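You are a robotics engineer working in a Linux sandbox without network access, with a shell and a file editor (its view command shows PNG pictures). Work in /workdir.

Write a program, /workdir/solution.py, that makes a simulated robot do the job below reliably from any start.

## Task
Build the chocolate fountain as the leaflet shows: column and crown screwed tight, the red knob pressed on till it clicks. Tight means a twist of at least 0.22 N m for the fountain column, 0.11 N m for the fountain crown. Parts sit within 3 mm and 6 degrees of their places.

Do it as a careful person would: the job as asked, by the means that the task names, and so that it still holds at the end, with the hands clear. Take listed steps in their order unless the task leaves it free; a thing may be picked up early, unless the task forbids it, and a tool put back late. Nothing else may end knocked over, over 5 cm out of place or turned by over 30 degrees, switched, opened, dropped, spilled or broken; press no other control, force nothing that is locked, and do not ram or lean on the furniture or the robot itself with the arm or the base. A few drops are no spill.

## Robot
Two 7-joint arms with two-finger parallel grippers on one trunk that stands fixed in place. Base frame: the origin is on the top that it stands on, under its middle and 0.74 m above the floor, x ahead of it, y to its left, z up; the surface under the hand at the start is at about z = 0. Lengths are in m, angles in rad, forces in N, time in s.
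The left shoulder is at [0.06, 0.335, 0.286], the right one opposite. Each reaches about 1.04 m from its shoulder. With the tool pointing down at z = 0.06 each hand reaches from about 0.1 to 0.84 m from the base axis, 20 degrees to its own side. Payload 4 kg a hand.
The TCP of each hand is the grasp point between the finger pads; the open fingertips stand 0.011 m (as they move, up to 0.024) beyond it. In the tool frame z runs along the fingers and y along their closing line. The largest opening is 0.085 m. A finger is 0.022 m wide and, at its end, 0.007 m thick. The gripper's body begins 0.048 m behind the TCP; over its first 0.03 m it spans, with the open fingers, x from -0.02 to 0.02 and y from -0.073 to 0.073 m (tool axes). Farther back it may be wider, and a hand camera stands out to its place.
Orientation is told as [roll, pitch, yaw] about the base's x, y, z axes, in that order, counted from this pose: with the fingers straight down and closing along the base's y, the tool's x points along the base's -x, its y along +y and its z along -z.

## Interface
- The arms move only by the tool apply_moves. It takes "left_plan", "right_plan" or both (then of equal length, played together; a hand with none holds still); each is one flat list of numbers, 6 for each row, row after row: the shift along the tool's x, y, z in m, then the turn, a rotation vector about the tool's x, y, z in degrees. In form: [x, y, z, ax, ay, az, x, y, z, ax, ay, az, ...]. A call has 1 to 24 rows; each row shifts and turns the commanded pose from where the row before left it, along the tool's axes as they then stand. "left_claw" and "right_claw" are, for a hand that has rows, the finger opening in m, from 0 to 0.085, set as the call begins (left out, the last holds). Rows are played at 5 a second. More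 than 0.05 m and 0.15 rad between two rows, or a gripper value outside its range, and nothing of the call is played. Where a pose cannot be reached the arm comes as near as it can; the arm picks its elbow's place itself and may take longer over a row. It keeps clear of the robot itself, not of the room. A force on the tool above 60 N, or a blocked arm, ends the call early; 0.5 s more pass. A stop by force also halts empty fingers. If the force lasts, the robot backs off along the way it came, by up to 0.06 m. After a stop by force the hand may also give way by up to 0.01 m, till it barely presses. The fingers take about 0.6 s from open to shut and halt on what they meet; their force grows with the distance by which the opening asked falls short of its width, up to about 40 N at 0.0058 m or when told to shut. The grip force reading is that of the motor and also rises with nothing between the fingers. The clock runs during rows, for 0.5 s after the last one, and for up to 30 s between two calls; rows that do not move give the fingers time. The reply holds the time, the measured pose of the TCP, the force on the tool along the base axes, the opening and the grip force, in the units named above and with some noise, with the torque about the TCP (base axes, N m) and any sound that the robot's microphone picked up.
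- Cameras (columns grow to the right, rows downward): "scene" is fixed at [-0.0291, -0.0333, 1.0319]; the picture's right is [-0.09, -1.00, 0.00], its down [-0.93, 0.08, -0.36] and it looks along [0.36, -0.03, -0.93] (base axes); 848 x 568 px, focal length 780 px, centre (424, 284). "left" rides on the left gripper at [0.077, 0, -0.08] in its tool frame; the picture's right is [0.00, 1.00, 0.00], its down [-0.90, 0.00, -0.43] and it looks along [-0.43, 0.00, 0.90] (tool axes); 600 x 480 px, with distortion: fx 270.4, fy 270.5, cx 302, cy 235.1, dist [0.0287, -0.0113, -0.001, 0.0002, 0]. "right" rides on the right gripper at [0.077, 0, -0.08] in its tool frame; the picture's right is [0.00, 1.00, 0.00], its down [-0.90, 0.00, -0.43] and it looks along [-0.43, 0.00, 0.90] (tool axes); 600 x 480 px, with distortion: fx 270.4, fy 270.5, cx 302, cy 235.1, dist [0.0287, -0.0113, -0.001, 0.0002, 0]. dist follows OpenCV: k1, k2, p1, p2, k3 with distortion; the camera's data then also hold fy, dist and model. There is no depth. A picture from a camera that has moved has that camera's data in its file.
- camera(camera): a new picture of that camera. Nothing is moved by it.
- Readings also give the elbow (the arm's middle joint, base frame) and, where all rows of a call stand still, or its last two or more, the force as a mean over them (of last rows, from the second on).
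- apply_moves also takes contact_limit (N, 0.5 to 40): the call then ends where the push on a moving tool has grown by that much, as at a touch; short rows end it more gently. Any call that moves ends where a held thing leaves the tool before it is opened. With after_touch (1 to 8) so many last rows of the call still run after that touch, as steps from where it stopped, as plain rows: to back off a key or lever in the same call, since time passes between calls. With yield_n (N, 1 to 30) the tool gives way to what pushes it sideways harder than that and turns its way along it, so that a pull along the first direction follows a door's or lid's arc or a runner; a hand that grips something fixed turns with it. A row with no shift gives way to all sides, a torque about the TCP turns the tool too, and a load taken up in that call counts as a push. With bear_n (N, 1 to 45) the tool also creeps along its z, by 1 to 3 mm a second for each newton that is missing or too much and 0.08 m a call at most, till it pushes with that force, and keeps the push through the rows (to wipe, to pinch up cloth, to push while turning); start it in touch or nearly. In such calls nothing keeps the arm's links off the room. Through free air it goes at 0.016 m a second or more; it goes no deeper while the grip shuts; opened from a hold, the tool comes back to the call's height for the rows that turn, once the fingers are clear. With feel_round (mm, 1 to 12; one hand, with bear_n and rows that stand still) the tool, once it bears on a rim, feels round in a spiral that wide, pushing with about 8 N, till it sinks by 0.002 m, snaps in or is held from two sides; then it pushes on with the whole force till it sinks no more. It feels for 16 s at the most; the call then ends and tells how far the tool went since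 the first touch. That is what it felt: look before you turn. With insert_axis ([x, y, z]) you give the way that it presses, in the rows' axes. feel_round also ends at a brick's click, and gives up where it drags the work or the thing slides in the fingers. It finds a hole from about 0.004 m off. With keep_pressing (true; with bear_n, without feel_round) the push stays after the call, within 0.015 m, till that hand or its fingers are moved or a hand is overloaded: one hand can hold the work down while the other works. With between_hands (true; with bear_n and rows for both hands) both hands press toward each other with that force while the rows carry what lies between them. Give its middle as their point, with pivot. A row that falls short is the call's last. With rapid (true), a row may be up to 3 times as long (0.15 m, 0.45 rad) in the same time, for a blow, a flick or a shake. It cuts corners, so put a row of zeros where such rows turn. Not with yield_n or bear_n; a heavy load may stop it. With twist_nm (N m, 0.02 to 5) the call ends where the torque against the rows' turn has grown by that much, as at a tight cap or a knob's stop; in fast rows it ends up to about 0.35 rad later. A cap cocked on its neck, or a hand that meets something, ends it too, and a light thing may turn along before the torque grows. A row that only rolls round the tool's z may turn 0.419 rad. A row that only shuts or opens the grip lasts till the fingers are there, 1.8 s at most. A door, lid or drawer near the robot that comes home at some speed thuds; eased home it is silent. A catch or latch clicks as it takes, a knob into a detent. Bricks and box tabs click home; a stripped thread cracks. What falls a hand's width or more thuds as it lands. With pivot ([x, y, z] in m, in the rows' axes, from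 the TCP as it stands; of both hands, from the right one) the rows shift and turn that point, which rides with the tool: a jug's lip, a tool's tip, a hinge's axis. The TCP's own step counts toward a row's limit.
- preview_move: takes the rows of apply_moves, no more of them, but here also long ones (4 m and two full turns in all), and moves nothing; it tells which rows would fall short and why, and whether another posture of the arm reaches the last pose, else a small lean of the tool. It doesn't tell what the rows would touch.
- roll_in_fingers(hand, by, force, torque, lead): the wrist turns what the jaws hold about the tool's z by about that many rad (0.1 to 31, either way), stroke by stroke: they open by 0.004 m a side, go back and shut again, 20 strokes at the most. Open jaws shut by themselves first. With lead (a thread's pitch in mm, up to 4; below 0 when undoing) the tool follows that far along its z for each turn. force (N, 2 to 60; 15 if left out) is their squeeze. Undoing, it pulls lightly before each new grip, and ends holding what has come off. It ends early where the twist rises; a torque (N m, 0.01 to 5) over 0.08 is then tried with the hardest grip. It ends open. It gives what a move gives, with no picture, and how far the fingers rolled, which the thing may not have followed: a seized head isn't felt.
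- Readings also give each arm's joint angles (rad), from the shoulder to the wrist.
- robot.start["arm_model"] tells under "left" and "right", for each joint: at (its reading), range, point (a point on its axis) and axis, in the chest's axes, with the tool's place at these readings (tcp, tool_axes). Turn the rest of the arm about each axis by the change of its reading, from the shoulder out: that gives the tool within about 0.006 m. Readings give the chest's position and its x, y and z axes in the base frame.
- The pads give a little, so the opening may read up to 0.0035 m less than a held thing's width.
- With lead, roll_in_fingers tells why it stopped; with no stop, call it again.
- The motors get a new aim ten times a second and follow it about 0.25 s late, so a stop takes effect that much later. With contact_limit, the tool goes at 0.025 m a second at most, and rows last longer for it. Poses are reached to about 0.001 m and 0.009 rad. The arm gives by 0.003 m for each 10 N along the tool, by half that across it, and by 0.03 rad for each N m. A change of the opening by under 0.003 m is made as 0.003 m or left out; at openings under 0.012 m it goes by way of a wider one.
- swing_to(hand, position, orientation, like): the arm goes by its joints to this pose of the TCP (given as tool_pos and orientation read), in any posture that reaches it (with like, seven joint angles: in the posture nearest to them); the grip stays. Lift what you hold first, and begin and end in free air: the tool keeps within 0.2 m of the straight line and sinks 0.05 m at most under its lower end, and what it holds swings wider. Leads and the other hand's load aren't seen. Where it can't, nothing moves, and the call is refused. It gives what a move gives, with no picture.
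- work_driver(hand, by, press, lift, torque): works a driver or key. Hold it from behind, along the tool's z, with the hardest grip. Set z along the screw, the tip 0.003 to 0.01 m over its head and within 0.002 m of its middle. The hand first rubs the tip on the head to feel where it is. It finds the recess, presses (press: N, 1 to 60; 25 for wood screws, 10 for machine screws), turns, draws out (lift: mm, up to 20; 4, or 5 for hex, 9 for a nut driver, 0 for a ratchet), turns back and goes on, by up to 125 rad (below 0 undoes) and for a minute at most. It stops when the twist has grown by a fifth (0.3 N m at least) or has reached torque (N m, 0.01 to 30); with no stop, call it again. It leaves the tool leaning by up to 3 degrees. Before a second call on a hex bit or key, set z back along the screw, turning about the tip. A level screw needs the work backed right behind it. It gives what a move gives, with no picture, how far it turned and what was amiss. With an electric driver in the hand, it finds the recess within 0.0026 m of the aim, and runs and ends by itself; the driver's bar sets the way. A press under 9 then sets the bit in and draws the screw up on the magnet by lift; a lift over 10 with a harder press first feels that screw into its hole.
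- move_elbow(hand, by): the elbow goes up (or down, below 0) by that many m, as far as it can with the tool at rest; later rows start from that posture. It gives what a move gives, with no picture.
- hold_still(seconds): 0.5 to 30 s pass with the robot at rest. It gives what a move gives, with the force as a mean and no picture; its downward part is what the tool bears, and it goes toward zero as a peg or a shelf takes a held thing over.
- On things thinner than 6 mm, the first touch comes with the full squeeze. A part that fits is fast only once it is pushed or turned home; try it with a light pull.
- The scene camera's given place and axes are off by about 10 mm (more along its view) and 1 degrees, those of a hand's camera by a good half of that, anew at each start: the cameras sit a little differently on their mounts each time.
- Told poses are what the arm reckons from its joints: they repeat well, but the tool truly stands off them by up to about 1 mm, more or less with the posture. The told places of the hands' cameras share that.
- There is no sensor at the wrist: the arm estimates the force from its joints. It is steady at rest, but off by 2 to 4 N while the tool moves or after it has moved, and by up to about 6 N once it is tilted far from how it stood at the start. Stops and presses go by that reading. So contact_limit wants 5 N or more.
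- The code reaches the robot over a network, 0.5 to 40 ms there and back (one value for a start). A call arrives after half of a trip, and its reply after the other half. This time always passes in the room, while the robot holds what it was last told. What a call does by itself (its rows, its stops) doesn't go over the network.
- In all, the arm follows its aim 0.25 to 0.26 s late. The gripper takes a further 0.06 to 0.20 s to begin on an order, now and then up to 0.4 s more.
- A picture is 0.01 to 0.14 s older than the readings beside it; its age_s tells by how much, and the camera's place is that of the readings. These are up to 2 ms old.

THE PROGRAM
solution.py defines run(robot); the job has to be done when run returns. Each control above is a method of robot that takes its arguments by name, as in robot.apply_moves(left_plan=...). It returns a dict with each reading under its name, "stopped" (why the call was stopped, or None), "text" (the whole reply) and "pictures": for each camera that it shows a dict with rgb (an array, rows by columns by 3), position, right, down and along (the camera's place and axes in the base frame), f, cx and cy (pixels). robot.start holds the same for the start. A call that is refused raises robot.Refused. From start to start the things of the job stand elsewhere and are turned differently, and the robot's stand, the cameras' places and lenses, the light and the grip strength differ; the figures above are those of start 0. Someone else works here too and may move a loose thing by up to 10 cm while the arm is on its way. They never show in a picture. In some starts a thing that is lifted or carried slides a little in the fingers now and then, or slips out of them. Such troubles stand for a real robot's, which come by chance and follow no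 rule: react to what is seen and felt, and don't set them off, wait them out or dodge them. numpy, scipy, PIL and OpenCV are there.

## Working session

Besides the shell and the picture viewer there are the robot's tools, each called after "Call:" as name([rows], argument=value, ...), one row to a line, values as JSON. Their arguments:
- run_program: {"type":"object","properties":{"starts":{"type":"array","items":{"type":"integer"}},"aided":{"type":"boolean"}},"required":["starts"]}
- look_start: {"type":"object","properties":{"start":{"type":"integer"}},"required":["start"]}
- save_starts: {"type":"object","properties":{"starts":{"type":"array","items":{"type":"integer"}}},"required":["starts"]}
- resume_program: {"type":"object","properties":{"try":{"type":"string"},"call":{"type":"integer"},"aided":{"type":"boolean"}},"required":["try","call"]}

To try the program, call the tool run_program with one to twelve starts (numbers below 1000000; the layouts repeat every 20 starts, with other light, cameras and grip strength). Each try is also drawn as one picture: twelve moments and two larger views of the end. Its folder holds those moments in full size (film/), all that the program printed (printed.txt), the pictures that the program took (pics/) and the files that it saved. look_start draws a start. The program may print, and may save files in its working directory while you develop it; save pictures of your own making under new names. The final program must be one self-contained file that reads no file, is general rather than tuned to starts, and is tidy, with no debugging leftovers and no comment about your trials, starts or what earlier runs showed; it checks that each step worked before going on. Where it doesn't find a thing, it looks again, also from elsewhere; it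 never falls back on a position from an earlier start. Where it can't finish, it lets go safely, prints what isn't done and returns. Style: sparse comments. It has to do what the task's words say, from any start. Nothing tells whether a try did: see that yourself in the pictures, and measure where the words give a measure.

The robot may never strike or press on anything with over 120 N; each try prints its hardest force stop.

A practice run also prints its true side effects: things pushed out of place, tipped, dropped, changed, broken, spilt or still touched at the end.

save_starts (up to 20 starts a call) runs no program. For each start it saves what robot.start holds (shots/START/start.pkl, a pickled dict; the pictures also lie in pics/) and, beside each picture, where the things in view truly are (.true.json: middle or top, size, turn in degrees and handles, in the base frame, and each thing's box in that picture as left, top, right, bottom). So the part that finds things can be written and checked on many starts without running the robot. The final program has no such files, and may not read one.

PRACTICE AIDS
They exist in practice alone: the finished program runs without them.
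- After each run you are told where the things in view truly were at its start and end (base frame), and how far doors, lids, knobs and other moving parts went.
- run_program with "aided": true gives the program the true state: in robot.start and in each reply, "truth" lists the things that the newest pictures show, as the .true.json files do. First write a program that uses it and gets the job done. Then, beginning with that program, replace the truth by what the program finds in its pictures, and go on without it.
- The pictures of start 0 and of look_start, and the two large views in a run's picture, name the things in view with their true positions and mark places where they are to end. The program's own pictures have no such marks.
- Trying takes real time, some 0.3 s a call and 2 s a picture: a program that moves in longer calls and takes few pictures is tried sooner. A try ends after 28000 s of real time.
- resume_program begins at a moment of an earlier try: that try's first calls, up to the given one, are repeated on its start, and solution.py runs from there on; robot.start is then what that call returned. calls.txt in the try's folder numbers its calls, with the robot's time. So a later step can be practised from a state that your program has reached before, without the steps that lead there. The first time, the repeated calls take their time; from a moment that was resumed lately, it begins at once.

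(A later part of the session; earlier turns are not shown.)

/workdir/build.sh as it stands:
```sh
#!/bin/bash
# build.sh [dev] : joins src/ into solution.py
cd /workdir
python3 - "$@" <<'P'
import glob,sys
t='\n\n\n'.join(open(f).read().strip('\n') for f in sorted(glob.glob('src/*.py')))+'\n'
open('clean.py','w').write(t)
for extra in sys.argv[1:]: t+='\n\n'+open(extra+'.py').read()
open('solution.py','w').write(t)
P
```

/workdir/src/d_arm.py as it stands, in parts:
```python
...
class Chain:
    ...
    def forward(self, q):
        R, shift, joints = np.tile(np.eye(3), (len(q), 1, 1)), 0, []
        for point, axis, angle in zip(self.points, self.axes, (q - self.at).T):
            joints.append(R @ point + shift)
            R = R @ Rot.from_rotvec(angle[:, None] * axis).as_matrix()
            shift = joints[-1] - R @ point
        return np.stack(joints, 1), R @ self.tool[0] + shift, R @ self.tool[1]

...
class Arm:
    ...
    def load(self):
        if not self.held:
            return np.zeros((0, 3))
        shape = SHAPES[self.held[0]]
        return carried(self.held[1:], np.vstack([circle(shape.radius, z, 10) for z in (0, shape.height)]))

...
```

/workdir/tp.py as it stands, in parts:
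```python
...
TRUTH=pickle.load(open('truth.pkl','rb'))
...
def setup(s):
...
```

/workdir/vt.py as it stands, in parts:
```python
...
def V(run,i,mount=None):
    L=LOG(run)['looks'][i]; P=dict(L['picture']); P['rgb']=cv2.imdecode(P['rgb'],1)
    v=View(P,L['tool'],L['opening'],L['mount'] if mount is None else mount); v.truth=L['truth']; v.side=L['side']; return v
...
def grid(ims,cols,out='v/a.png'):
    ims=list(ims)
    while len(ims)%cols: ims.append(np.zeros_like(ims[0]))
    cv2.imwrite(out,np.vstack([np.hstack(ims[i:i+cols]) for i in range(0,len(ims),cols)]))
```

View /workdir/v/a.png

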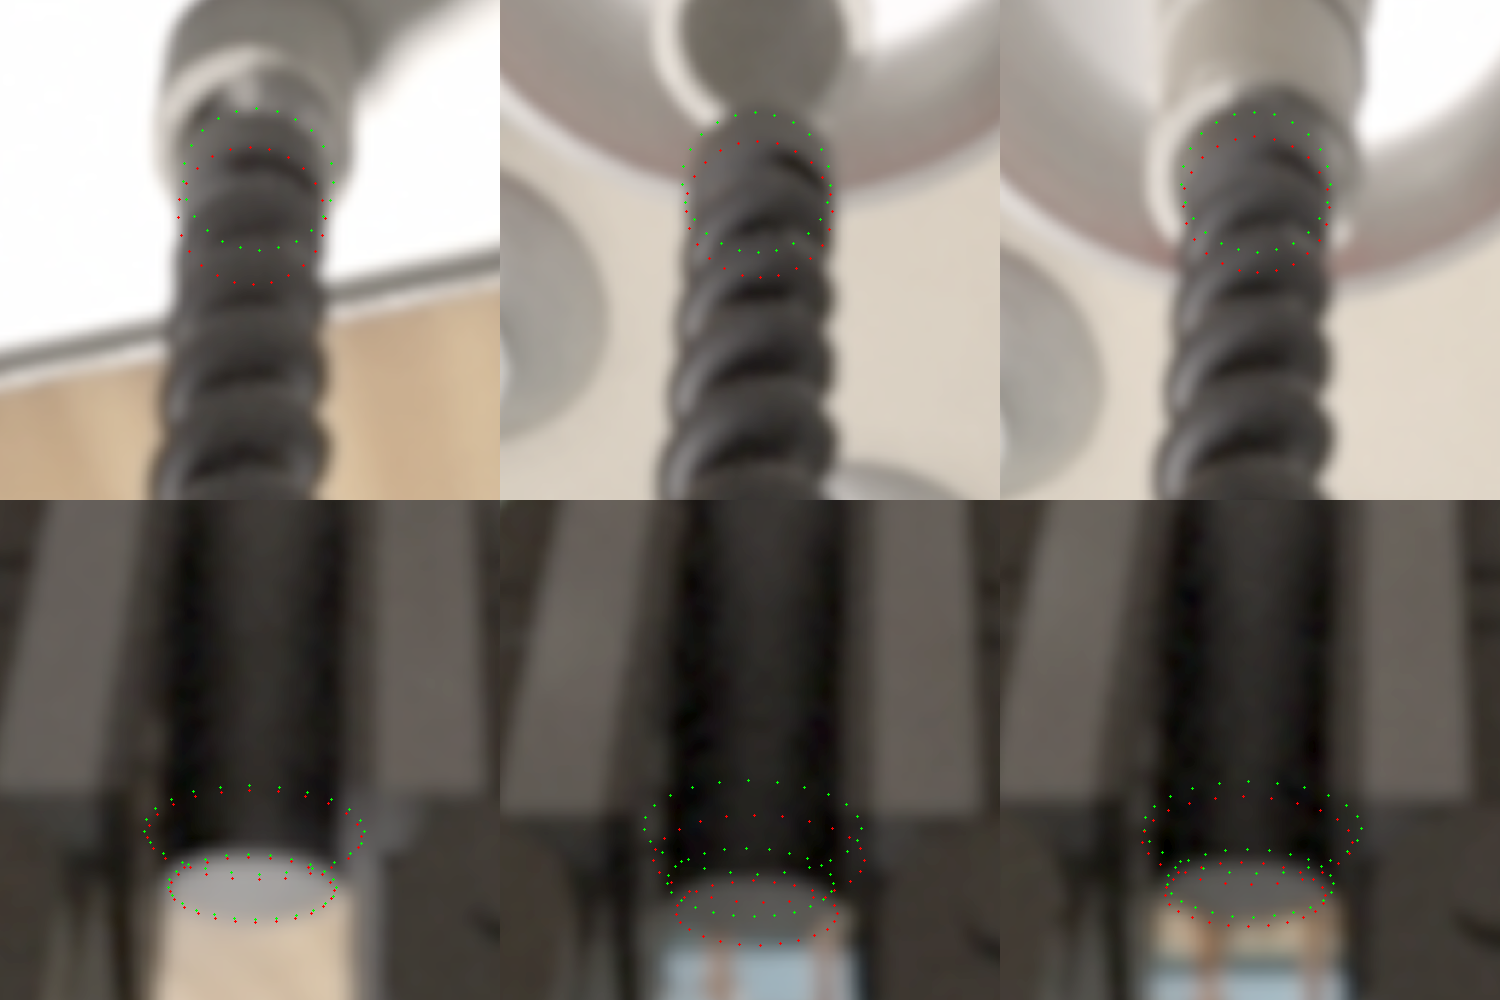

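```bash
cd /workdir && cut -c1-230 runs/017*/printed.txt | sed -n 240,420p | grep -v 'go<settle'
```

```text
     fit v[39] in_hand<put_on large tier: 0.73 [ 0.4142 -0.1006  0.1921] ax[0.002 0.003] err [ 0.2 -2.5  0.1] tilt 0
     fit v[39] seat<put_on column: 0.64 [ 0.4125 -0.0998  0.0577] ax[-0.  0.] err [ 0.5 -1.8 -0.8] tilt 0
  #243 453s r lower<put_on<run p[ 0.4157 -0.1068  0.1816] o[ -1.   64.7 -76.2] F[-0.6, 2.5, 0.7] w0.0532 q[-0.2  0.8 -0.1  1.9 -1.   1.3  2.6] 
  #244 454s r lower<put_on<run p[ 0.4148 -0.1083  0.1589] o[ -1.1  64.7 -76.3] F[-1.4, 2.5, 0.6] w0.0532 q[-0.2  0.8 -0.1  1.9 -1.   1.2  2.7] 
     fit v[40] in_hand<put_on large tier: 0.68 [ 0.4125 -0.1     0.1187] ax[0.003 0.001] err [ 0.5 -2.   0.7] tilt 0
     fit v[40] seat<put_on column: 0.59 [ 0.4128 -0.1001  0.0584] ax[-0.001  0.001] err [ 0.7 -2.1 -0.1] tilt 0
  #247 459s r lower<insert<put_on p[ 0.4146 -0.1083  0.1208] o[ -0.8  64.7 -76. ] F[-0.7, 2.8, 1.2] w0.0532 q[-0.2  0.9 -0.1  1.9 -1.   1.2  2.8] >> ['stopped in row 11 (right hand): the force on the tool changed by as much as was
  #248 460s r release<put_on<run p[ 0.4146 -0.1081  0.1218] o[ -0.8  64.7 -76. ] F[-1.4, 2.7, 0.6] w0.0852 q[-0.2  0.9 -0.1  1.9 -1.   1.2  2.8] 
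  #249 462s r go<release<put_on p[ 0.4291 -0.1633  0.1479] o[ -0.7  64.7 -76. ] F[-1.8, 3.9, 1.4] w0.0852 q[-0.3  0.9 -0.1  1.8 -0.9  1.3  2.7] 
     fit v[41] release<put_on large tier: 0.80 [ 0.4123 -0.1001  0.0802] ax[-0.004  0.005] err [ 0.2 -2.   0.2] tilt 0
== put_on middle tier cpu 42
  #252 465s r go<rise<swing p[ 0.429  -0.1635  0.2979] o[ -0.7  64.6 -76. ] F[-1.2, 3.0, 0.2] w0.0852 q[-0.3  0.6 -0.1  1.8 -0.9  1.6  2.4] 
  #253 469s r swing<swing<travel p[ 0.6115 -0.3424  0.3584] o[  16.1   37.4 -130.9] F[-0.4, 1.1, 0.0] w0.0852 q[-0.6  0.2 -0.4  1.7 -0.5  0.7  1.3] dq 0.04 
  #254 473s r swing<swing<travel p[ 0.6378 -0.368   0.762 ] o[147.4  77.4 -40.6] F[3.8, 3.6, 1.0] w0.0852 q[-0.9 -0.1 -0.8  1.6 -0.1 -0.2  0.2] dq 0.08 
  #255 476s r swing<swing<travel p[ 0.6735 -0.3593  0.7526] o[119.   43.  -53.6] F[4.1, 5.3, 1.3] w0.0852 q[-0.8  0.1 -0.6  1.6  0.8 -0.7 -0. ] dq 0.06 
  #256 479s r swing<swing<travel p[ 0.6078 -0.2566  0.4977] o[ 79.4  36.7 -38.3] F[-0.6, 3.1, 0.8] w0.0852 q[-0.6  0.4 -0.3  1.7  1.7 -1.3 -0.2] dq 0.01 
  #257 483s r swing<swing<travel p[ 0.3367 -0.3233  0.2973] o[  0.1  64.9 -60.1] F[-1.2, 3.2, 0.6] w0.0852 q[-0.5  0.6 -0.   1.7  2.6 -1.9 -0.4] dq 0.01 
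  #258 484s r grip<pick<put_on p[ 0.3368 -0.3232  0.2973] o[  0.1  64.9 -60.1] F[-1.4, 3.2, 0.6] w0.0800 q[-0.5  0.6 -0.   1.7  2.6 -1.9 -0.4] 
  #259 486s r go<pick<put_on p[ 0.3359 -0.3237  0.0697] o[  0.1  65.1 -60.1] F[-1.6, 3.1, 0.7] w0.0800 q[-0.5  1.1  0.   1.7  2.7 -1.5 -0.2] 
     fit v[42] locate<pick middle tier: 0.81 [ 0.3036 -0.2662  0.0042] ax[-0.001 -0.001] err [ 0.6 -1.2  0.2] tilt 0
  #263 491s r go<pick<put_on p[ 0.3077 -0.2742  0.0452] o[  0.1  64.9 -60.1] F[-1.4, 3.0, 0.4] w0.0800 q[-0.5  1.1 -0.   1.9  2.6 -1.3 -0.1] 
     fit v[43] locate<pick middle tier: 0.80 [ 0.3038 -0.2666  0.0046] ax[-0.002 -0.   ] err [ 0.8 -1.7  0.6] tilt 0
  #266 494s r grip<pick<put_on p[ 0.3079 -0.2746  0.0453] o[  0.1  64.9 -60.1] F[-1.5, 3.3, 0.3] w0.0476 q[-0.5  1.1 -0.   1.9  2.6 -1.3 -0.1] 
  #267 496s r go<pick<put_on p[ 0.308  -0.2743  0.0793] o[  0.1  64.8 -60.1] F[-1.7, 3.5, -0.7] w0.0476 q[-0.5  1.  -0.   1.9  2.6 -1.3 -0.1] 
     fit v[44] in_hand<pick middle tier: 0.79 [ 0.3033 -0.2666  0.0385] ax[-0. -0.] err [ 0.3 -1.6  0.5] tilt 0
  #270 499s r go<rise<pick p[ 0.3077 -0.2741  0.3145] o[  0.1  64.9 -60. ] F[-1.4, 3.1, -0.2] w0.0476 q[-0.5  0.5 -0.   1.8  2.6 -1.8 -0.5] 
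  #271 501s r swing<swing<travel p[ 0.4149 -0.2889  0.3136] o[ -0.3  64.7 -90.3] F[-0.5, 4.5, 0.2] w0.0476 q[-0.6  0.5  0.   1.8  2.3 -1.7 -0.7] dq 0.01 
     fit v[45] in_hand<put_on middle tier: 0.75 [ 0.4147 -0.2799  0.2731] ax[0.004 0.004] err [-0.3 -1.9  0.1] tilt 0
     fit v[45] locate<put_on stack5: 0.71 [ 0.413 -0.1    0.   ] ax[-0.005 -0.001] err [ 0.8 -2.1 -0.5] tilt 0
     fit v[45] seat<put_on column: 0.73 [ 0.4121 -0.101   0.0591] ax[-0.  0.] err [ 0.1 -3.   0.6] tilt 0
  #276 508s r lower<put_on<run p[ 0.4125 -0.1098  0.2628] o[ -0.4  64.7 -90.3] F[-1.0, 3.5, 1.2] w0.0472 q[-0.3  0.5 -0.1  2.1  2.  -1.2 -0.6] 
  #277 510s r lower<put_on<run p[ 0.4123 -0.1098  0.2328] o[ -0.4  64.7 -90.3] F[-1.4, 2.9, 1.5] w0.0472 q[-0.3  0.6 -0.1  2.1  2.  -1.2 -0.5] 
     fit v[46] in_hand<put_on middle tier: 0.73 [ 0.4125 -0.1002  0.1903] ax[-0.002 -0.039] err [ 0.4 -1.9  1.3] tilt 2
     fit v[46] seat<put_on column: 0.66 [ 0.4122 -0.1     0.0587] ax[-0. -0.] err [ 0.2 -2.   0.2] tilt 0
  #284 517s r lower<put_on<run p[ 0.4115 -0.1073  0.1953] o[  0.3  62.7 -89.7] F[-2.0, 2.5, 1.0] w0.0472 q[-0.3  0.6 -0.1  2.2  1.9 -1.1 -0.4] 
     fit v[47] in_hand<put_on middle tier: 0.67 [ 0.4114 -0.0995  0.1519] ax[-0.001 -0.009] err [-0.6 -1.6  0.9] tilt 1
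     fit v[47] seat<put_on column: 0.67 [ 0.412  -0.0998  0.0585] ax[-0. -0.] err [-0.1 -1.8 -0. ] tilt 0
  #288 522s r lower<insert<put_on p[ 0.4125 -0.1081  0.1593] o[  0.2  62.2 -89.8] F[0.6, 3.1, 1.4] w0.0472 q[-0.2  0.7 -0.1  2.2  1.9 -1.1 -0.3] >> ['stopped in row 11 (right hand): the force on the tool changed by as much as was 
  #289 523s r release<put_on<run p[ 0.4121 -0.1078  0.1602] o[  0.2  62.2 -89.7] F[-0.8, 3.3, 1.3] w0.0803 q[-0.2  0.7 -0.1  2.2  1.9 -1.1 -0.3] 
  #290 524s r go<release<put_on p[ 0.4126 -0.1639  0.1885] o[  0.3  62.1 -89.7] F[-1.5, 3.7, 1.3] w0.0803 q[-0.4  0.6 -0.1  2.1  2.  -1.2 -0.4] 
     fit v[48] release<put_on middle tier: 0.78 [ 0.412  -0.1001  0.1158] ax[-0.003  0.   ] err [-0.  -2.1  0.8] tilt 0
== put_on small tier cpu 45
  #293 527s r go<rise<swing p[ 0.4129 -0.1633  0.2993] o[  0.3  61.9 -89.7] F[-1.9, 3.1, 1.3] w0.0803 q[-0.4  0.4 -0.1  2.   2.1 -1.4 -0.7] 
  #294 530s r swing<swing<travel p[ 0.3638 -0.3626  0.2918] o[   0.8   62.  -111.4] F[-0.8, 3.8, 1.5] w0.0803 q[-1.   0.4 -0.   2.1  2.3 -1.5 -0.6] dq 0.03 
  #295 532s r swing<swing<travel p[ 0.2405 -0.4593  0.298 ] o[   0.2   65.  -134.8] F[0.7, 2.5, 1.6] w0.0803 q[-1.6  0.3  0.   2.2  2.5 -1.6 -0.4] dq 0.02 
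  #296 533s r grip<pick<put_on p[ 0.2406 -0.4593  0.298 ] o[   0.2   65.  -134.8] F[0.6, 2.5, 1.9] w0.0757 q[-1.6  0.3  0.   2.2  2.5 -1.6 -0.4] 
  #297 535s r go<pick<put_on p[ 0.2389 -0.4588  0.0698] o[   0.2   65.3 -134.8] F[0.1, 3.9, 2.7] w0.0757 q[-1.6  1.   0.   2.2  2.4 -1.1  0.1] 
     fit v[49] locate<pick small tier: 0.71 [ 0.2865 -0.4118  0.0041] ax[0.    0.001] err [-0.5 -1.7  0.1] tilt 0
  #301 540s r go<pick<put_on p[ 0.2801 -0.4192  0.0452] o[   0.2   65.  -134.8] F[-0.8, 3.1, 2.4] w0.0757 q[-1.6  1.1 -0.1  2.3  2.2 -0.9  0.2] 
     fit v[50] locate<pick small tier: 0.66 [ 0.2867 -0.4118  0.0045] ax[-0.001  0.003] err [-0.4 -1.7  0.5] tilt 0
  #308 546s r grip<pick<put_on p[ 0.2789 -0.4184  0.0458] o[   0.2   65.  -134.9] F[-0.3, 4.0, 1.0] w0.0432 q[-1.6  1.1 -0.1  2.3  2.2 -0.9  0.2] 
  #309 548s r go<pick<put_on p[ 0.2787 -0.4187  0.081 ] o[   0.3   64.9 -134.8] F[0.0, 3.6, 1.2] w0.0432 q[-1.6  1.  -0.1  2.4  2.2 -1.   0.1] 
     fit v[51] in_hand<pick small tier: 0.71 [ 0.2866 -0.4121  0.0393] ax[0.001 0.001] err [-0.4 -2.1  0.3] tilt 0
  #312 551s r go<rise<pick p[ 0.279  -0.4176  0.3152] o[   0.1   65.  -134.9] F[0.0, 2.9, 0.5] w0.0432 q[-1.5  0.2 -0.   2.3  2.4 -1.6 -0.5] 
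  #313 554s r swing<swing<travel p[ 0.4129 -0.2893  0.3143] o[  0.9  64.9 -89.5] F[-1.1, 3.1, 0.3] w0.0432 q[-0.6  0.5 -0.   1.8  2.3 -1.7 -0.7] dq 0.01 
     fit v[52] in_hand<put_on small tier: 0.76 [ 0.413  -0.2796  0.2731] ax[-0.004  0.009] err [-0.1 -1.5  0.1] tilt 0
     fit v[52] locate<put_on stack6: 0.70 [ 0.4127 -0.0999  0.0002] ax[-0.004 -0.   ] err [ 0.5 -1.9 -0.3] tilt 0
     fit v[52] seat<put_on column: 0.77 [ 0.4119 -0.1003  0.0589] ax[-0.  0.] err [-0.1 -2.3  0.4] tilt 0
  #320 563s r lower<put_on<run p[ 0.411  -0.1104  0.2649] o[  0.5  65.6 -90. ] F[-1.2, 3.6, 1.8] w0.0432 q[-0.3  0.5 -0.2  2.1  2.  -1.2 -0.6] 
  #321 565s r lower<put_on<run p[ 0.4124 -0.1112  0.2333] o[  0.6  65.6 -89.9] F[-1.1, 3.9, 0.9] w0.0432 q[-0.3  0.6 -0.2  2.1  1.9 -1.2 -0.5] 
     fit v[53] in_hand<put_on small tier: 0.71 [ 0.4127 -0.1007  0.192 ] ax[ 0.001 -0.007] err [-0.3 -1.8  0. ] tilt 1
     fit v[53] seat<put_on column: 0.74 [ 0.4122 -0.0996  0.0581] ax[-0.  0.] err [ 0.2 -1.6 -0.4] tilt 0
  #327 571s r lower<insert<put_on p[ 0.4118 -0.1098  0.1916] o[  0.3  65.7 -90.2] F[-1.3, 4.1, 0.6] w0.0432 q[-0.3  0.7 -0.2  2.2  1.9 -1.1 -0.4] >> ['stopped in row 12 (right hand): the force on the tool changed by as much as was
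  #328 573s r release<put_on<run p[ 0.4119 -0.1098  0.1927] o[  0.3  65.7 -90.2] F[-1.0, 4.2, 0.7] w0.0747 q[-0.3  0.7 -0.2  2.2  1.9 -1.1 -0.4] 
  #329 575s r go<release<put_on p[ 0.411  -0.1674  0.2178] o[  0.4  65.6 -90.1] F[-0.6, 4.2, 1.4] w0.0747 q[-0.4  0.6 -0.1  2.1  2.1 -1.3 -0.4] 
     fit v[54] release<put_on small tier: 0.72 [ 0.4118 -0.0998  0.1511] ax[-0.004 -0.005] err [-0.3 -1.9  1.1] tilt 0
== put_on crown cpu 47
  #332 577s r go<rise<swing p[ 0.4111 -0.1663  0.2985] o[  0.3  65.4 -90.2] F[-0.2, 3.2, 1.3] w0.0747 q[-0.4  0.4 -0.1  2.   2.1 -1.4 -0.7] 
  #333 580s r swing<swing<park p[ 0.6143 -0.3161  0.3726] o[ 51.3  44.7 -89.7] F[0.0, 4.0, 0.4] w0.0747 q[-0.4  0.2 -0.   2.   1.6 -0.8 -0.4] dq 0.04 
  #334 582s r swing<swing<park p[ 0.5966 -0.5386  0.4832] o[  65.3   37.7 -123.8] F[2.2, 1.4, 0.6] w0.0747 q[-0.4 -0.   0.   2.   1.1 -0.1 -0.2] dq 0.06 
  #335 586s r swing<swing<park p[ 0.3961 -0.6747  0.4588] o[  42.4   21.8 -175.6] F[2.1, 0.2, -1.2] w0.0747 q[-0.5 -0.1  0.1  1.8  0.6  0.8  0.2] dq 0.03 
  #336 589s r swing<swing<park p[ 0.2507 -0.4786  0.4502] o[   0.     0.  -179.9] F[0.1, 0.0, -0.6] w0.0747 q[-0.6 -0.2  0.   1.5  0.   1.8  0.7] dq 0.06 
  #337 592s l swing<swing<travel p[0.2688 0.2475 0.2978] o[ -0.1 -20.  120.1] F[3.1, -0.3, 1.5] w0.0400 q[ 0.4  0.1 -0.1  1.9  0.2  1.5  0.4] dq 0.14 
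  #338 593s l grip<pick<put_on p[0.269  0.2477 0.2988] o[ -0.1 -20.1 119.9] F[3.3, -0.5, -0.3] w0.0852 q[ 0.4  0.1 -0.1  1.9  0.2  1.5  0.4] 
  #339 595s l go<pick<put_on p[0.2683 0.2496 0.069 ] o[ -0.1 -20.2 119.9] F[1.8, -0.5, 0.7] w0.0852 q[ 0.5  0.5 -0.1  2.3  0.3  0.7  0.2] 
     fit v[55] locate<pick crown: 0.58 [0.2626 0.2622 0.0044] ax[ 0.001 -0.002] err [-0.4  0.2 -0.1] tilt 0
  #346 602s l go<pick<put_on p[0.2636 0.2596 0.0415] o[ -0.1 -20.1 119.9] F[1.8, -0.3, 1.1] w0.0852 q[ 0.5  0.6 -0.1  2.3  0.4  0.6  0.1] 
     fit v[56] locate<pick crown: 0.63 [0.2626 0.2619 0.0045] ax[ 0.001 -0.002] err [-0.4 -0.1  0. ] tilt 0
  #353 607s l grip<pick<put_on p[0.2643 0.2595 0.0415] o[ -0.1 -20.  119.9] F[1.6, 0.4, 1.1] w0.0560 q[ 0.5  0.6 -0.1  2.3  0.4  0.6  0.1] 
  #354 609s l go<pick<put_on p[0.2639 0.2596 0.0762] o[ -0.1 -20.  119.9] F[1.4, 0.6, -0.4] w0.0560 q[ 0.5  0.5 -0.1  2.3  0.3  0.7  0.2] 
     fit v[57] in_hand<pick crown: 0.64 [0.2623 0.2632 0.0385] ax[ 0.002 -0.006] err [-0.6  0.2 -0. ] tilt 0
  #357 612s l go<rise<pick p[0.2642 0.2599 0.3109] o[ -0.1 -20.  119.9] F[1.2, -1.4, -0.1] w0.0560 q[ 0.4  0.  -0.2  1.9  0.2  1.5  0.5] 
  #358 617s l swing<swing<travel p[ 0.4705 -0.0842  0.3105] o[  0.  -19.5  14.9] F[-0.3, 3.3, -1.3] w0.0560 q[ 1.   0.6 -0.   1.1  0.3  1.3  1.9] dq 0.00 
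     fit v[58] in_hand<put_on crown: 0.62 [ 0.4748 -0.0833  0.2735] ax[-0.003  0.005] err [ 0.8 -0.2 -0. ] tilt 0
     fit v[58] locate<put_on stack7: 0.59 [ 0.4124 -0.0992  0.0001] ax[-0.003  0.005] err [ 0.3 -1.  -0.4] tilt 0
     fit v[58] seat<put_on column: 0.61 [ 0.4118 -0.0986  0.0597] ax[-0.  0.] err [-0.2 -0.6  1.2] tilt 0
  #365 624s l lower<put_on<run p[ 0.4079 -0.0999  0.2624] o[ -0.1 -19.5  14.9] F[-0.3, 1.0, -1.2] w0.0560 q[1.1 0.5 0.  1.3 0.3 1.2 1.7] 
  #366 626s l lower<put_on<run p[ 0.4076 -0.099   0.2519] o[  0.  -19.5  14.9] F[0.1, 1.2, -1.8] w0.0560 q[1.1 0.6 0.  1.3 0.4 1.2 1.7] 
     fit v[59] in_hand<put_on crown: 0.55 [ 0.4117 -0.0981  0.2147] ax[-0.001  0.006] err [0.7 0.  0.2] tilt 0
     fit v[59] seat<put_on column: 0.56 [ 0.4125 -0.0979  0.0583] ax[0. 0.] err [ 0.5  0.1 -0.2] tilt 0
  #372 631s l lower<insert<put_on p[ 0.4081 -0.0988  0.2411] o[  0.1 -19.6  14.9] F[0.3, 2.9, -1.3] w0.0560 q[1.1 0.6 0.  1.4 0.4 1.2 1.7] >> ['stopped in row 4 (left hand): the force on the tool changed by as much as was asked; t
  #373 632s l release<put_on<run p[ 0.4081 -0.0988  0.2424] o[  0.1 -19.6  14.9] F[-0.2, 2.4, -2.1] w0.0852 q[1.1 0.6 0.  1.4 0.4 1.2 1.7] 
  #374 633s l go<release<put_on p[ 0.3979 -0.1012  0.2695] o[  0.1 -19.6  14.8] F[2.2, 2.9, -3.7] w0.0852 q[ 1.1  0.5 -0.   1.3  0.4  1.2  1.7] 
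     fit v[60] release<put_on crown: 0.56 [ 0.4124 -0.0981  0.2039] ax[-0.005  0.005] err [ 0.3  0.  -0.6] tilt 0
== screw crown cpu 49
  #377 635s l go<rise<swing p[ 0.3978 -0.1015  0.2977] o[  0.  -19.6  14.8] F[-0.2, -0.3, -2.5] w0.0852 q[ 1.1  0.5 -0.   1.3  0.4  1.3  1.7] 
  #378 642s l swing<swing<travel p[ 0.4043 -0.0982  0.3014] o[ -9.1   3.8 135.7] F[1.6, 1.9, -1.9] w0.0852 q[ 1.   0.6  0.   1.1  0.2  1.4 -0.2] dq 0.01 
  #379 648s l swing<swing<travel p[ 0.4114 -0.0999  0.3131] o[  -0.1   -0.1 -104.9] F[0.6, 0.7, -0.2] w0.0852 q[ 0.9  0.6  0.   1.  -0.   1.5 -2.2] dq 0.04 
  #380 649s l go<come_over<screw p[ 0.4129 -0.0993  0.2934] o[  -0.1   -0.1 -105. ] F[0.1, 0.3, -0.8] w0.0852 q[ 0.9  0.6 -0.   1.  -0.   1.5 -2.2] 
     fit v[61] locate<come_over stack8: 0.53 [ 0.4117 -0.0988  0.    ] ax[0.    0.003] err [-0.3 -0.6 -0.5] tilt 0
     fit v[61] come_over<screw crown: 0.55 [ 0.4118 -0.0981  0.2044] ax[0.003 0.008] err [-0.2 -0.  -0.1] tilt 0
  #384 654s l go<screw<run p[ 0.4117 -0.0976  0.2374] o[  -0.2    0.  -105. ] F[1.8, -0.3, -0.2] w0.0852 q[ 0.9  0.6  0.   1.2 -0.   1.3 -2.2] 
  #387 666s l screw<run<run p[ 0.4109 -0.0981  0.2358] o[ 0.   0.  14.4] F[0.7, -0.1, -0.8] w0.0696 q[ 0.5  0.8 -0.8  1.2  0.5  1.4  1.7] >> ['fingers rolled: 4.206', 'strokes: 2']
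  #388 670s l screw<run<run p[ 0.4107 -0.0976  0.2356] o[   0.2   -0.1 -124.4] F[1.2, 1.9, -1.0] w0.0852 q[ 1.4  0.9  1.3  1.2 -0.8  1.6 -1.3] 
  #393 684s l screw<run<run p[ 0.4122 -0.0977  0.2342] o[ 0.3 -0.1 14.3] F[1.0, 1.5, -0.4] w0.0696 q[ 0.7  0.7 -0.3  1.2  0.2  1.3  1.9] >> ['fingers rolled: 4.206', 'strokes: 2']
  #394 688s l screw<run<run p[ 0.412  -0.0982  0.2341] o[  -0.1    0.2 -113.8] F[-0.2, 2.5, -0.9] w0.0852 q[ 1.4  0.9  1.2  1.2 -0.8  1.6 -1.5] 
  #396 708s l screw<run<run p[ 0.4116 -0.0977  0.2315] o[ 0.1 -0.1 75.2] F[1.4, -0.6, 0.1] w0.0696 q[ 1.1  0.6  0.3  1.2 -0.2  1.3  1.1] >> ['fingers rolled: 3.526', 'strokes: 3', 'stopped: the twist at the wrist rose to the torqu
  #397 709s l grip<screw<run p[ 0.4117 -0.0977  0.2315] o[ 0.1 -0.1 75.2] F[1.4, -0.7, 0.1] w0.0852 q[ 1.1  0.6  0.3  1.2 -0.2  1.3  1.1] 
  #398 710s l go<screw<run p[ 0.4115 -0.0979  0.273 ] o[ 0.1 -0.1 75.1] F[1.2, -0.6, 0.5] w0.0852 q[ 1.   0.6  0.3  1.1 -0.2  1.4  1.1] 
== put_on knob cpu 50
  #399 712s l go<rise<swing p[ 0.4119 -0.0976  0.2987] o[ 0.1 -0.1 75.2] F[-0.3, 0.5, -0.8] w0.0852 q[ 1.   0.6  0.3  1.  -0.2  1.5  1.1] 
  #400 716s l swing<swing<travel p[0.2733 0.1564 0.2984] o[  0.  -19.9 164.8] F[2.8, -0.3, 1.3] w0.0852 q[ 0.6  0.2  0.   1.7 -0.1  1.5 -0.3] dq 0.02 
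  #401 718s l grip<pick<put_on p[0.2733 0.1561 0.2982] o[  0.  -19.9 165.1] F[3.0, -0.3, 1.4] w0.0504 q[ 0.6  0.2  0.   1.7 -0.1  1.5 -0.3] 
  #402 720s l go<pick<put_on p[0.2731 0.158  0.0666] o[  0.  -20.1 165.1] F[3.1, 1.4, 2.2] w0.0504 q[ 0.6  0.6 -0.   2.1 -0.1  0.8 -0.2] 
     fit v[62] locate<pick knob: 0.71 [0.2581 0.163  0.0029] ax[ 0.    -0.001] err [-0.9  1.  -1.6] tilt 0
  #406 724s l go<pick<put_on p[0.2616 0.1618 0.0382] o[  0.  -19.9 165.1] F[1.9, -0.1, 1.3] w0.0504 q[ 0.6  0.6 -0.   2.1 -0.2  0.7 -0.2] 
     fit v[63] locate<pick knob: 0.63 [0.2585 0.1628 0.0041] ax[ 0.001 -0.001] err [-0.5  0.8 -0.4] tilt 0
  #411 728s l grip<pick<put_on p[0.2627 0.1614 0.0388] o[  0.  -19.9 165.1] F[1.7, 0.2, 0.2] w0.0212 q[ 0.6  0.6 -0.   2.1 -0.1  0.7 -0.2] 
  #412 729s l go<pick<put_on p[0.2632 0.1609 0.0739] o[  0.  -19.9 165.1] F[2.3, 0.0, -0.3] w0.0212 q[ 0.6  0.5 -0.   2.1 -0.1  0.8 -0.2] 
     fit v[64] in_hand<pick knob: 0.65 [0.2578 0.1626 0.0383] ax[ 0.003 -0.001] err [-1.2  0.6 -0.2] tilt 0
  #415 732s l go<rise<pick p[0.263  0.1621 0.3085] o[  0.  -19.8 165.1] F[1.0, -0.5, -0.3] w0.0212 q[ 0.6  0.2 -0.   1.7 -0.1  1.6 -0.3] 
  #416 736s l swing<swing<travel p[0.3261 0.0135 0.3221] o[   4.8  -11.6 -162.4] F[-1.7, 0.8, -0.9] w0.0212 q[ 0.7  0.3 -0.   1.5 -0.2  1.4 -1. ] dq 0.02 
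  #417 739s l swing<swing<travel p[ 0.3955 -0.1596  0.3077] o[   0.1  -19.6 -104.9] F[0.1, 2.1, 0.0] w0.0212 q[ 0.8  0.6  0.   1.2 -0.3  1.3 -2. ] dq 0.03 
     fit v[65] in_hand<put_on knob: 0.71 [ 0.3943 -0.1638  0.2735] ax[-0.004 -0.005] err [-0.7 -0.9 -0. ] tilt 0
     fit v[65] locate<put_on stack8: 0.62 [ 0.4109 -0.098   0.0008] ax[0.002 0.   ] err [-1.  -0.   0.3] tilt 0
     fit v[65] seat<put_on auger: 0.54 [ 0.4104 -0.0975  0.0738] ax[ 0.006 -0.007] err [-1.1  0.9  0.8] tilt 0
  #423 744s l go<lower<put_on p[ 0.4123 -0.0943  0.2948] o[   0.1  -19.6 -104.9] F[-1.5, -0.7, -1.1] w0.0212 q[ 0.7  0.5  0.   1.3 -0.3  1.2 -1.9] 
     fit v[66] in_hand<put_on knob: 0.73 [ 0.4116 -0.0984  0.2604] ax[-0.005 -0.006] err [-0.4 -0.4 -0.1] tilt 0
     fit v[66] seat<put_on auger: 0.60 [ 0.4106 -0.0986  0.0739] ax[ 0.004 -0.007] err [-1.  -0.2  0.9] tilt 0
```

```bash
cd /workdir && grep -l 'left the tool' runs/*/printed.txt; grep -B6 -A6 'left the tool' runs/0*/printed.txt | cut -c1-330 | head -60; python3 -c "
import pickle
T=pickle.load(open('truth.pkl','rb'))
for k,v in T[0].items(): print(k,v)
"
```

```text
runs/012_start0/printed.txt
runs/012_start0/printed.txt-   swing dq [-0.02  0.   -0.03  0.    0.01 -0.01 -0.01]
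runs/012_start0/printed.txt- r t 345.8 [0.2876, -0.4182, 0.2436] [0.005, 1.134, -1.483] F [-0.1, 3.8, 1.3] T [-0.33, 0.27, -0.15] w 0.08 0.1 E [0.1539, -0.5722, 0.617] q7 2.683
runs/012_start0/printed.txt-small hover r t 349.0 [0.2904, -0.4475, 0.0843] [-0.005, 1.136, -1.487] F [-1.1, 4.0, 0.5] T [-0.32, 0.28, -0.19] w 0.08 0.1 E [0.1961, -0.666, 0.4989] q7 2.784
runs/012_start0/printed.txt-(array([ 0.2871, -0.4114,  0.003 ]), array([-0.0024, -0.0009,  1.    ])) 0.755729472695585
runs/012_start0/printed.txt-pre r t 353.6 [0.2878, -0.4197, 0.0437] [-0.005, 1.135, -1.485] F [-1.0, 4.2, 0.8] T [-0.4, 0.29, -0.16] w 0.08 0.1 E [0.1969, -0.685, 0.4658] q7 2.766
runs/012_start0/printed.txt-grip r t 356.4 [0.2878, -0.4197, 0.0438] [0.012, 1.135, -1.47] F [-1.3, 4.0, 0.8] T [-0.43, 0.31, -0.18] w 0.0428 39.5 E [0.195, -0.6851, 0.4661] q7 2.772
runs/012_start0/printed.txt:   >> apply_moves ['stopped in row 4 (right hand): the held thing left the tool; the commanded pose is now the measured one']
runs/012_start0/printed.txt-lift r t 358.7 [0.2883, -0.4194, 0.189] [-0.004, 1.128, -1.485] F [-1.3, 4.1, 0.4] T [-0.36, 0.38, -0.31] w 0.0 28.8 E [0.155, -0.6149, 0.58] q7 2.662
runs/012_start0/printed.txt-(array([ 0.2871, -0.4113,  0.2737]), array([0.0095, 0.0014, 1.    ])) 0.10687270958730426
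runs/012_start0/printed.txt-   T small fountain tier [0.283, -0.404, 0.02] -96.0 0 [0.004, 0.036]
runs/012_start0/printed.txt-over r t 362.6 [0.4121, -0.1069, 0.1895] [0.007, 1.142, -1.567] F [-7.6, -0.7, 8.1] T [-0.47, 0.36, -0.14] w 0.0 28.8 E [0.294, -0.5259, 0.5751] q7 2.576
runs/012_start0/printed.txt-   T small fountain tier [0.283, -0.404, 0.02] -96.0 0 [0.004, 0.036]
runs/012_start0/printed.txt-   >> apply_moves ['stops so far: 1, the hardest at 71 N', 'stopped in row 2 (right hand): the force on the tool passed its limit at 71 N (the readings are from after the stop); the commanded pose is now the measured one']
fountain base {'name': 'fountain base', 'centre': [0.412, -0.098, 0.042], 'size': [0.144, 0.144, 0.083], 'yaw': -91.0, 'tilt': 0, 'foot_top_z': [0.0, 0.083], 'box': [30, 104, 159, 214]}
fountain basin {'name': 'fountain basin', 'centre': [0.404, 0.218, 0.021], 'size': [0.182, 0.182, 0.034], 'yaw': -92.0, 'tilt': 0, 'foot_top_z': [0.004, 0.038], 'box': [262, 80, 404, 226]}
fountain auger {'name': 'fountain auger', 'centre': [0.329, 0.07, 0.097], 'size': [0.023, 0.023, 0.18], 'yaw': -92.0, 'tilt': 0, 'foot_top_z': [0.007, 0.187], 'box': [138, 78, 223, 108]}
large fountain tier {'name': 'large fountain tier', 'centre': [0.432, -0.391, 0.02], 'size': [0.134, 0.134, 0.032], 'yaw': -91.0, 'tilt': 0, 'foot_top_z': [0.004, 0.036]}
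middle fountain tier {'name': 'middle fountain tier', 'centre': [0.303, -0.265, 0.02], 'size': [0.108, 0.108, 0.032], 'yaw': -91.0, 'tilt': 0, 'foot_top_z': [0.004, 0.036], 'box': [-10, 74, -6, 108]}
small fountain tier {'name': 'small fountain tier', 'centre': [0.287, -0.41, 0.02], 'size': [0.082, 0.082, 0.032], 'yaw': -91.0, 'tilt': 0, 'foot_top_z': [0.004, 0.036]}
fountain column {'name': 'fountain column', 'centre': [0.439, 0.066, 0.079], 'size': [0.049, 0.049, 0.15], 'yaw': -92.0, 'tilt': 0, 'foot_top_z': [0.004, 0.154], 'box': [171, 164, 243, 236]}
fountain crown {'name': 'fountain crown', 'centre': [0.263, 0.262, 0.019], 'size': [0.056, 0.056, 0.029], 'yaw': -92.0, 'tilt': 0, 'foot_top_z': [0.004, 0.033], 'box': [352, -7, 407, 60]}
auger knob {'name': 'auger knob', 'centre': [0.259, 0.162, 0.016], 'size': [0.022, 0.022, 0.023], 'yaw': -92.0, 'tilt': 0, 'foot_top_z': [0.004, 0.027], 'box': [279, 14, 299, 42]}
leaflet {'name': 'leaflet', 'centre': [0.644, -0.198, 0.133], 'size': [0.42, 0.193, 0.265], 'yaw': -89.0, 'tilt': 0, 'foot_top_z': [0.0, 0.265], 'box': [-10, 245, 219, 483]}
tier tray {'name': 'tier tray', 'centre': [0.372, -0.336, 0.006], 'size': [0.28, 0.29, 0.011], 'yaw': -91.0, 'tilt': 0, 'foot_top_z': [0.0, 0.011], 'box': [-10, 37, 64, 232]}
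basin tray {'name': 'basin tray', 'centre': [0.363, 0.174, 0.017], 'size': [0.3, 0.29, 0.034], 'yaw': -92.0, 'tilt': 0, 'foot_top_z': [0.0, 0.034], 'box': [167, -15, 438, 228]}
```

```bash
cd /workdir && grep -h -A1 'fingers rolled' runs/00*/printed.txt runs/01[0-6]*/printed.txt | cut -c1-300 | head -70; grep -h -o "stopped in row.*" runs/00*/printed.txt runs/01[0-6]*/printed.txt | sed 's/[0-9]\+/N/g' | sort | uniq -c; cat runs/017*/calls.txt | sed -n 110,116p | cut -c1-300
```

```text
   >> roll_in_fingers ['fingers rolled: 6.004', 'strokes: 3']
roll r t 178.0 [0.4124, -0.098, 0.2025] [0.007, 0.003, 1.859] F [-0.9, 0.5, 0.9] T [0.15, 0.35, -0.05] w 0.0512 0.1 E [0.1468, -0.1641, 0.6631] q7 -1.508
{'stopped': None, 'time': 178.0, 'fingers rolled': 6.004, 'strokes': 3}
   T fountain column [0.412, -0.098, 0.136] -76.0 0 [0.061, 0.211] {}
--
   >> roll_in_fingers ['fingers rolled: 6.004', 'strokes: 4']
roll r t 211.9 [0.4128, -0.0986, 0.1988] [0.016, 0.009, 2.138] F [-1.4, -0.3, 0.9] T [0.31, 0.11, -0.11] w 0.0512 0.0 E [0.1611, -0.186, 0.6681] q7 -1.333
{'stopped': None, 'time': 211.9, 'fingers rolled': 6.004, 'strokes': 4}
   T fountain column [0.412, -0.099, 0.133] -60.0 0 [0.058, 0.208] {}
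--
   >> roll_in_fingers ['fingers rolled: 0.716', 'strokes: 2', 'stopped: the twist at the wrist rose to the torque asked for']
roll r t 226.3 [0.4125, -0.0983, 0.1989] [0.007, 0.0, 2.353] F [-0.6, 0.9, 0.6] T [-0.04, 0.04, -0.05] w 0.0508 0.1 E [0.165, -0.198, 0.671] q7 -1.155
{'stopped': 'the twist at the wrist rose to the torque asked for', 'time': 226.3, 'fingers rolled': 0.716, 'strokes': 2}
   T fountain column [0.412, -0.098, 0.133] -101.0 0 [0.058, 0.208] {}
--
   >> roll_in_fingers ['fingers rolled: 0.14', 'strokes: 2', 'stopped: the twist at the wrist rose to the torque asked for']
roll r t 242.3 [0.4128, -0.0981, 0.1988] [-0.004, 0.002, -3.11] F [-0.6, 1.1, 0.4] T [0.03, 0.24, -0.11] w 0.0508 0.0 E [0.177, -0.223, 0.6761] q7 -0.428
--
   >> roll_in_fingers ['fingers rolled: 2.007', 'strokes: 2']
roll r t 253.1 [0.4116, -0.0984, 0.198] [0.0, 0.0, 1.32] F [0.0, 1.3, -0.3] T [-0.22, 0.43, -0.01] w 0.0512 0.0 E [0.1632, -0.198, 0.672] q7 -2.178
--
   >> roll_in_fingers ['fingers rolled: 3.997', 'strokes: 2']
roll r t 462.9 [0.4124, -0.0982, 0.2369] [0.002, -0.002, 0.717] F [-0.3, 0.5, -0.5] T [0.15, 0.25, -0.04] w 0.068 0.0 E [0.1492, -0.2079, 0.6789] q7 -2.793
--
   >> roll_in_fingers ['fingers rolled: 3.997', 'strokes: 2']
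roll r t 484.5 [0.4127, -0.0987, 0.2351] [0.004, -0.002, -0.12] F [-1.4, 0.4, -0.2] T [0.25, -0.07, -0.22] w 0.0672 0.1 E [0.1061, -0.0419, 0.5891] q7 -3.06
--
   >> roll_in_fingers ['fingers rolled: 3.997', 'strokes: 3']
roll r t 514.1 [0.412, -0.098, 0.2338] [0.0, 0.004, 2.171] F [-1.2, -0.2, 0.3] T [0.29, 0.01, -0.22] w 0.068 0.1 E [0.1399, -0.1878, 0.674] q7 -1.272
--
   >> roll_in_fingers ['fingers rolled: 0.367', 'strokes: 2', 'stopped: the twist at the wrist rose to the torque asked for']
roll r t 526.4 [0.4121, -0.0979, 0.2337] [-0.002, 0.002, 1.641] F [-1.0, -0.1, 0.5] T [0.11, 0.14, -0.06] w 0.0672 0.2 E [0.1341, -0.174, 0.6701] q7 -1.751
      6 stopped in row N (left hand): the arm was blocked (upper arm on something outside); the commanded pose is now the measured one
      2 stopped in row N (left hand): the arm was blocked (upper arm on something outside); the commanded pose is now the measured one']
      1 stopped in row N (left hand): the arm was blocked; the commanded pose is now the measured one
      1 stopped in row N (left hand): the force on the tool changed by as much as was asked; the commanded pose now l']
      3 stopped in row N (left hand): the force on the tool changed by as much as was asked; the commanded pose now lies on the row's line, as far along as the tool got"]
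      9 stopped in row N (right hand): the force on the tool changed by as much as was asked; the commanded pose now lies on the row's line, as far along as the tool got"]
      2 stopped in row N (right hand): the force on the tool passed its limit at N N (the readings are from after the stop); the commanded pose is now the measured one']
      1 stopped in row N (right hand): the held thing left the tool; the commanded pose is now the measured one']
110 197.8 s apply_moves
111 200.0 s apply_moves
112 210.8 s roll_in_fingers
113 214.5 s apply_moves
114 215.8 s apply_moves
115 226.4 s roll_in_fingers
116 230.4 s apply_moves
```

```bash
cd /workdir && ./build.sh && cat > a2.py <<'E'
from tp import *
job=setup(0); L=job.cell.arms[1]; R=job.cell.arms[0]
print(L.chain.limits.T, R.chain.limits.T, L.chain.signs,R.chain.signs)
for q in ([0.9,0.7,0,1.2,0,1.2,-2.2],[0.5,0.8,-0.8,1.2,0.5,1.3,1.6],[1.4,0.9,1.3,1.3,-0.9,1.5,-1.2]):
    j,t,_=L.chain.forward(np.array([q])); print(j[0,3],t)
for s in range(20):
    T=TRUTH[s]; print(s,[ (k[:9],T[k]['centre'][:2]) for k in ('fountain base','fountain basin','tier tray','basin tray','leaflet') if k in T])
E
python3 a2.py
```

```text
[[-3.054 -2.199 -3.054  0.035 -3.054 -2.042 -3.054]
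 [ 3.054  2.199  3.054  2.531  3.054  2.042  3.054]] [[-3.054 -2.199 -3.054  0.035 -3.054 -2.042 -3.054]
 [ 3.054  2.199  3.054  2.531  3.054  2.042  3.054]] [-1.  1.  1.  1.  1.  1.  1.] [ 1.  1. -1.  1. -1.  1. -1.]
[0.232 0.121 0.608] [[ 0.42  -0.126  0.197]]
[0.325 0.193 0.582] [[ 0.406 -0.122  0.21 ]]
[0.126 0.003 0.543] [[ 0.441 -0.082  0.218]]
0 [('fountain ', [0.412, -0.098]), ('fountain ', [0.404, 0.218]), ('tier tray', [0.372, -0.336]), ('basin tra', [0.363, 0.174]), ('leaflet', [0.644, -0.198])]
1 [('fountain ', [0.35, -0.052]), ('fountain ', [0.394, 0.265]), ('tier tray', [0.321, -0.315]), ('basin tra', [0.355, 0.22]), ('leaflet', [0.636, -0.162])]
2 [('fountain ', [0.314, -0.007]), ('fountain ', [0.365, 0.31]), ('tier tray', [0.306, -0.282]), ('basin tra', [0.325, 0.265]), ('leaflet', [0.59, -0.005])]
3 [('fountain ', [0.347, 0.018]), ('fountain ', [0.356, 0.362]), ('tier tray', [0.292, -0.238]), ('basin tra', [0.316, 0.317]), ('leaflet', [0.588, 0.028])]
4 [('fountain ', [0.326, -0.052]), ('fountain ', [0.415, 0.26]), ('tier tray', [0.304, -0.349]), ('basin tra', [0.375, 0.215]), ('leaflet', [0.646, -0.062])]
5 [('fountain ', [0.395, -0.117]), ('fountain ', [0.415, 0.21]), ('tier tray', [0.316, -0.39]), ('basin tra', [0.375, 0.165]), ('leaflet', [0.641, -0.088])]
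6 [('fountain ', [0.282, 0.037]), ('fountain ', [0.365, 0.36]), ('tier tray', [0.318, -0.232]), ('basin tra', [0.325, 0.315]), ('leaflet', [0.59, 0.058])]
7 [('fountain ', [0.301, -0.031]), ('fountain ', [0.365, 0.31]), ('tier tray', [0.314, -0.28]), ('basin tra', [0.325, 0.265]), ('leaflet', [0.6, 0.006])]
8 [('fountain ', [0.298, -0.098]), ('fountain ', [0.345, 0.218]), ('tier tray', [0.299, -0.375]), ('basin tra', [0.302, 0.176]), ('leaflet', [0.592, -0.109])]
9 [('fountain ', [0.388, -0.052]), ('fountain ', [0.405, 0.274]), ('tier tray', [0.319, -0.331]), ('basin tra', [0.366, 0.228]), ('leaflet', [0.636, -0.045])]
10 [('fountain ', [0.396, -0.126]), ('fountain ', [0.402, 0.165]), ('tier tray', [0.373, -0.413]), ('basin tra', [0.361, 0.121]), ('leaflet', [0.649, -0.149])]
11 [('fountain ', [0.363, -0.007]), ('fountain ', [0.365, 0.31]), ('tier tray', [0.298, -0.286]), ('basin tra', [0.325, 0.265]), ('leaflet', [0.59, -0.005])]
12 [('fountain ', [0.345, -0.03]), ('fountain ', [0.365, 0.31]), ('tier tray', [0.305, -0.287]), ('basin tra', [0.325, 0.265]), ('leaflet', [0.592, 0.004])]
13 [('fountain ', [0.28, -0.003]), ('fountain ', [0.36, 0.316]), ('tier tray', [0.309, -0.292]), ('basin tra', [0.319, 0.272]), ('leaflet', [0.593, -0.047])]
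14 [('fountain ', [0.408, -0.036]), ('fountain ', [0.369, 0.27]), ('tier tray', [0.308, -0.36]), ('basin tra', [0.327, 0.228]), ('leaflet', [0.641, -0.024])]
15 [('fountain ', [0.343, 0.031]), ('fountain ', [0.365, 0.36]), ('tier tray', [0.324, -0.219]), ('basin tra', [0.325, 0.315]), ('leaflet', [0.59, 0.045])]
16 [('fountain ', [0.385, -0.071]), ('fountain ', [0.415, 0.26]), ('tier tray', [0.338, -0.351]), ('basin tra', [0.375, 0.215]), ('leaflet', [0.641, -0.041])]
17 [('fountain ', [0.347, -0.073]), ('fountain ', [0.415, 0.26]), ('tier tray', [0.318, -0.326]), ('basin tra', [0.375, 0.215]), ('leaflet', [0.643, 0.005])]
18 [('fountain ', [0.4, -0.034]), ('fountain ', [0.415, 0.26]), ('tier tray', [0.377, -0.323]), ('basin tra', [0.375, 0.215]), ('leaflet', [0.65, -0.04])]
19 [('fountain ', [0.365, -0.055]), ('fountain ', [0.415, 0.26]), ('tier tray', [0.369, -0.32]), ('basin tra', [0.375, 0.215]), ('leaflet', [0.642, -0.01])]
```

```bash
cd /workdir && cat > a1.py <<'E'
from vt import *
import sys
run=int(sys.argv[1]); ims=[]
for i in map(int,sys.argv[2:]):
    v=V(run,i); im=cv2.resize(v.image[...,::-1].astype('u1'),(600,480)); cv2.putText(im,str(i),(4,16),0,0.6,(0,255,255),2); ims.append(im)
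grid(ims,3)
E
python3 a1.py 17 13 14 15 19 20 21
```

```text
(no output)
```

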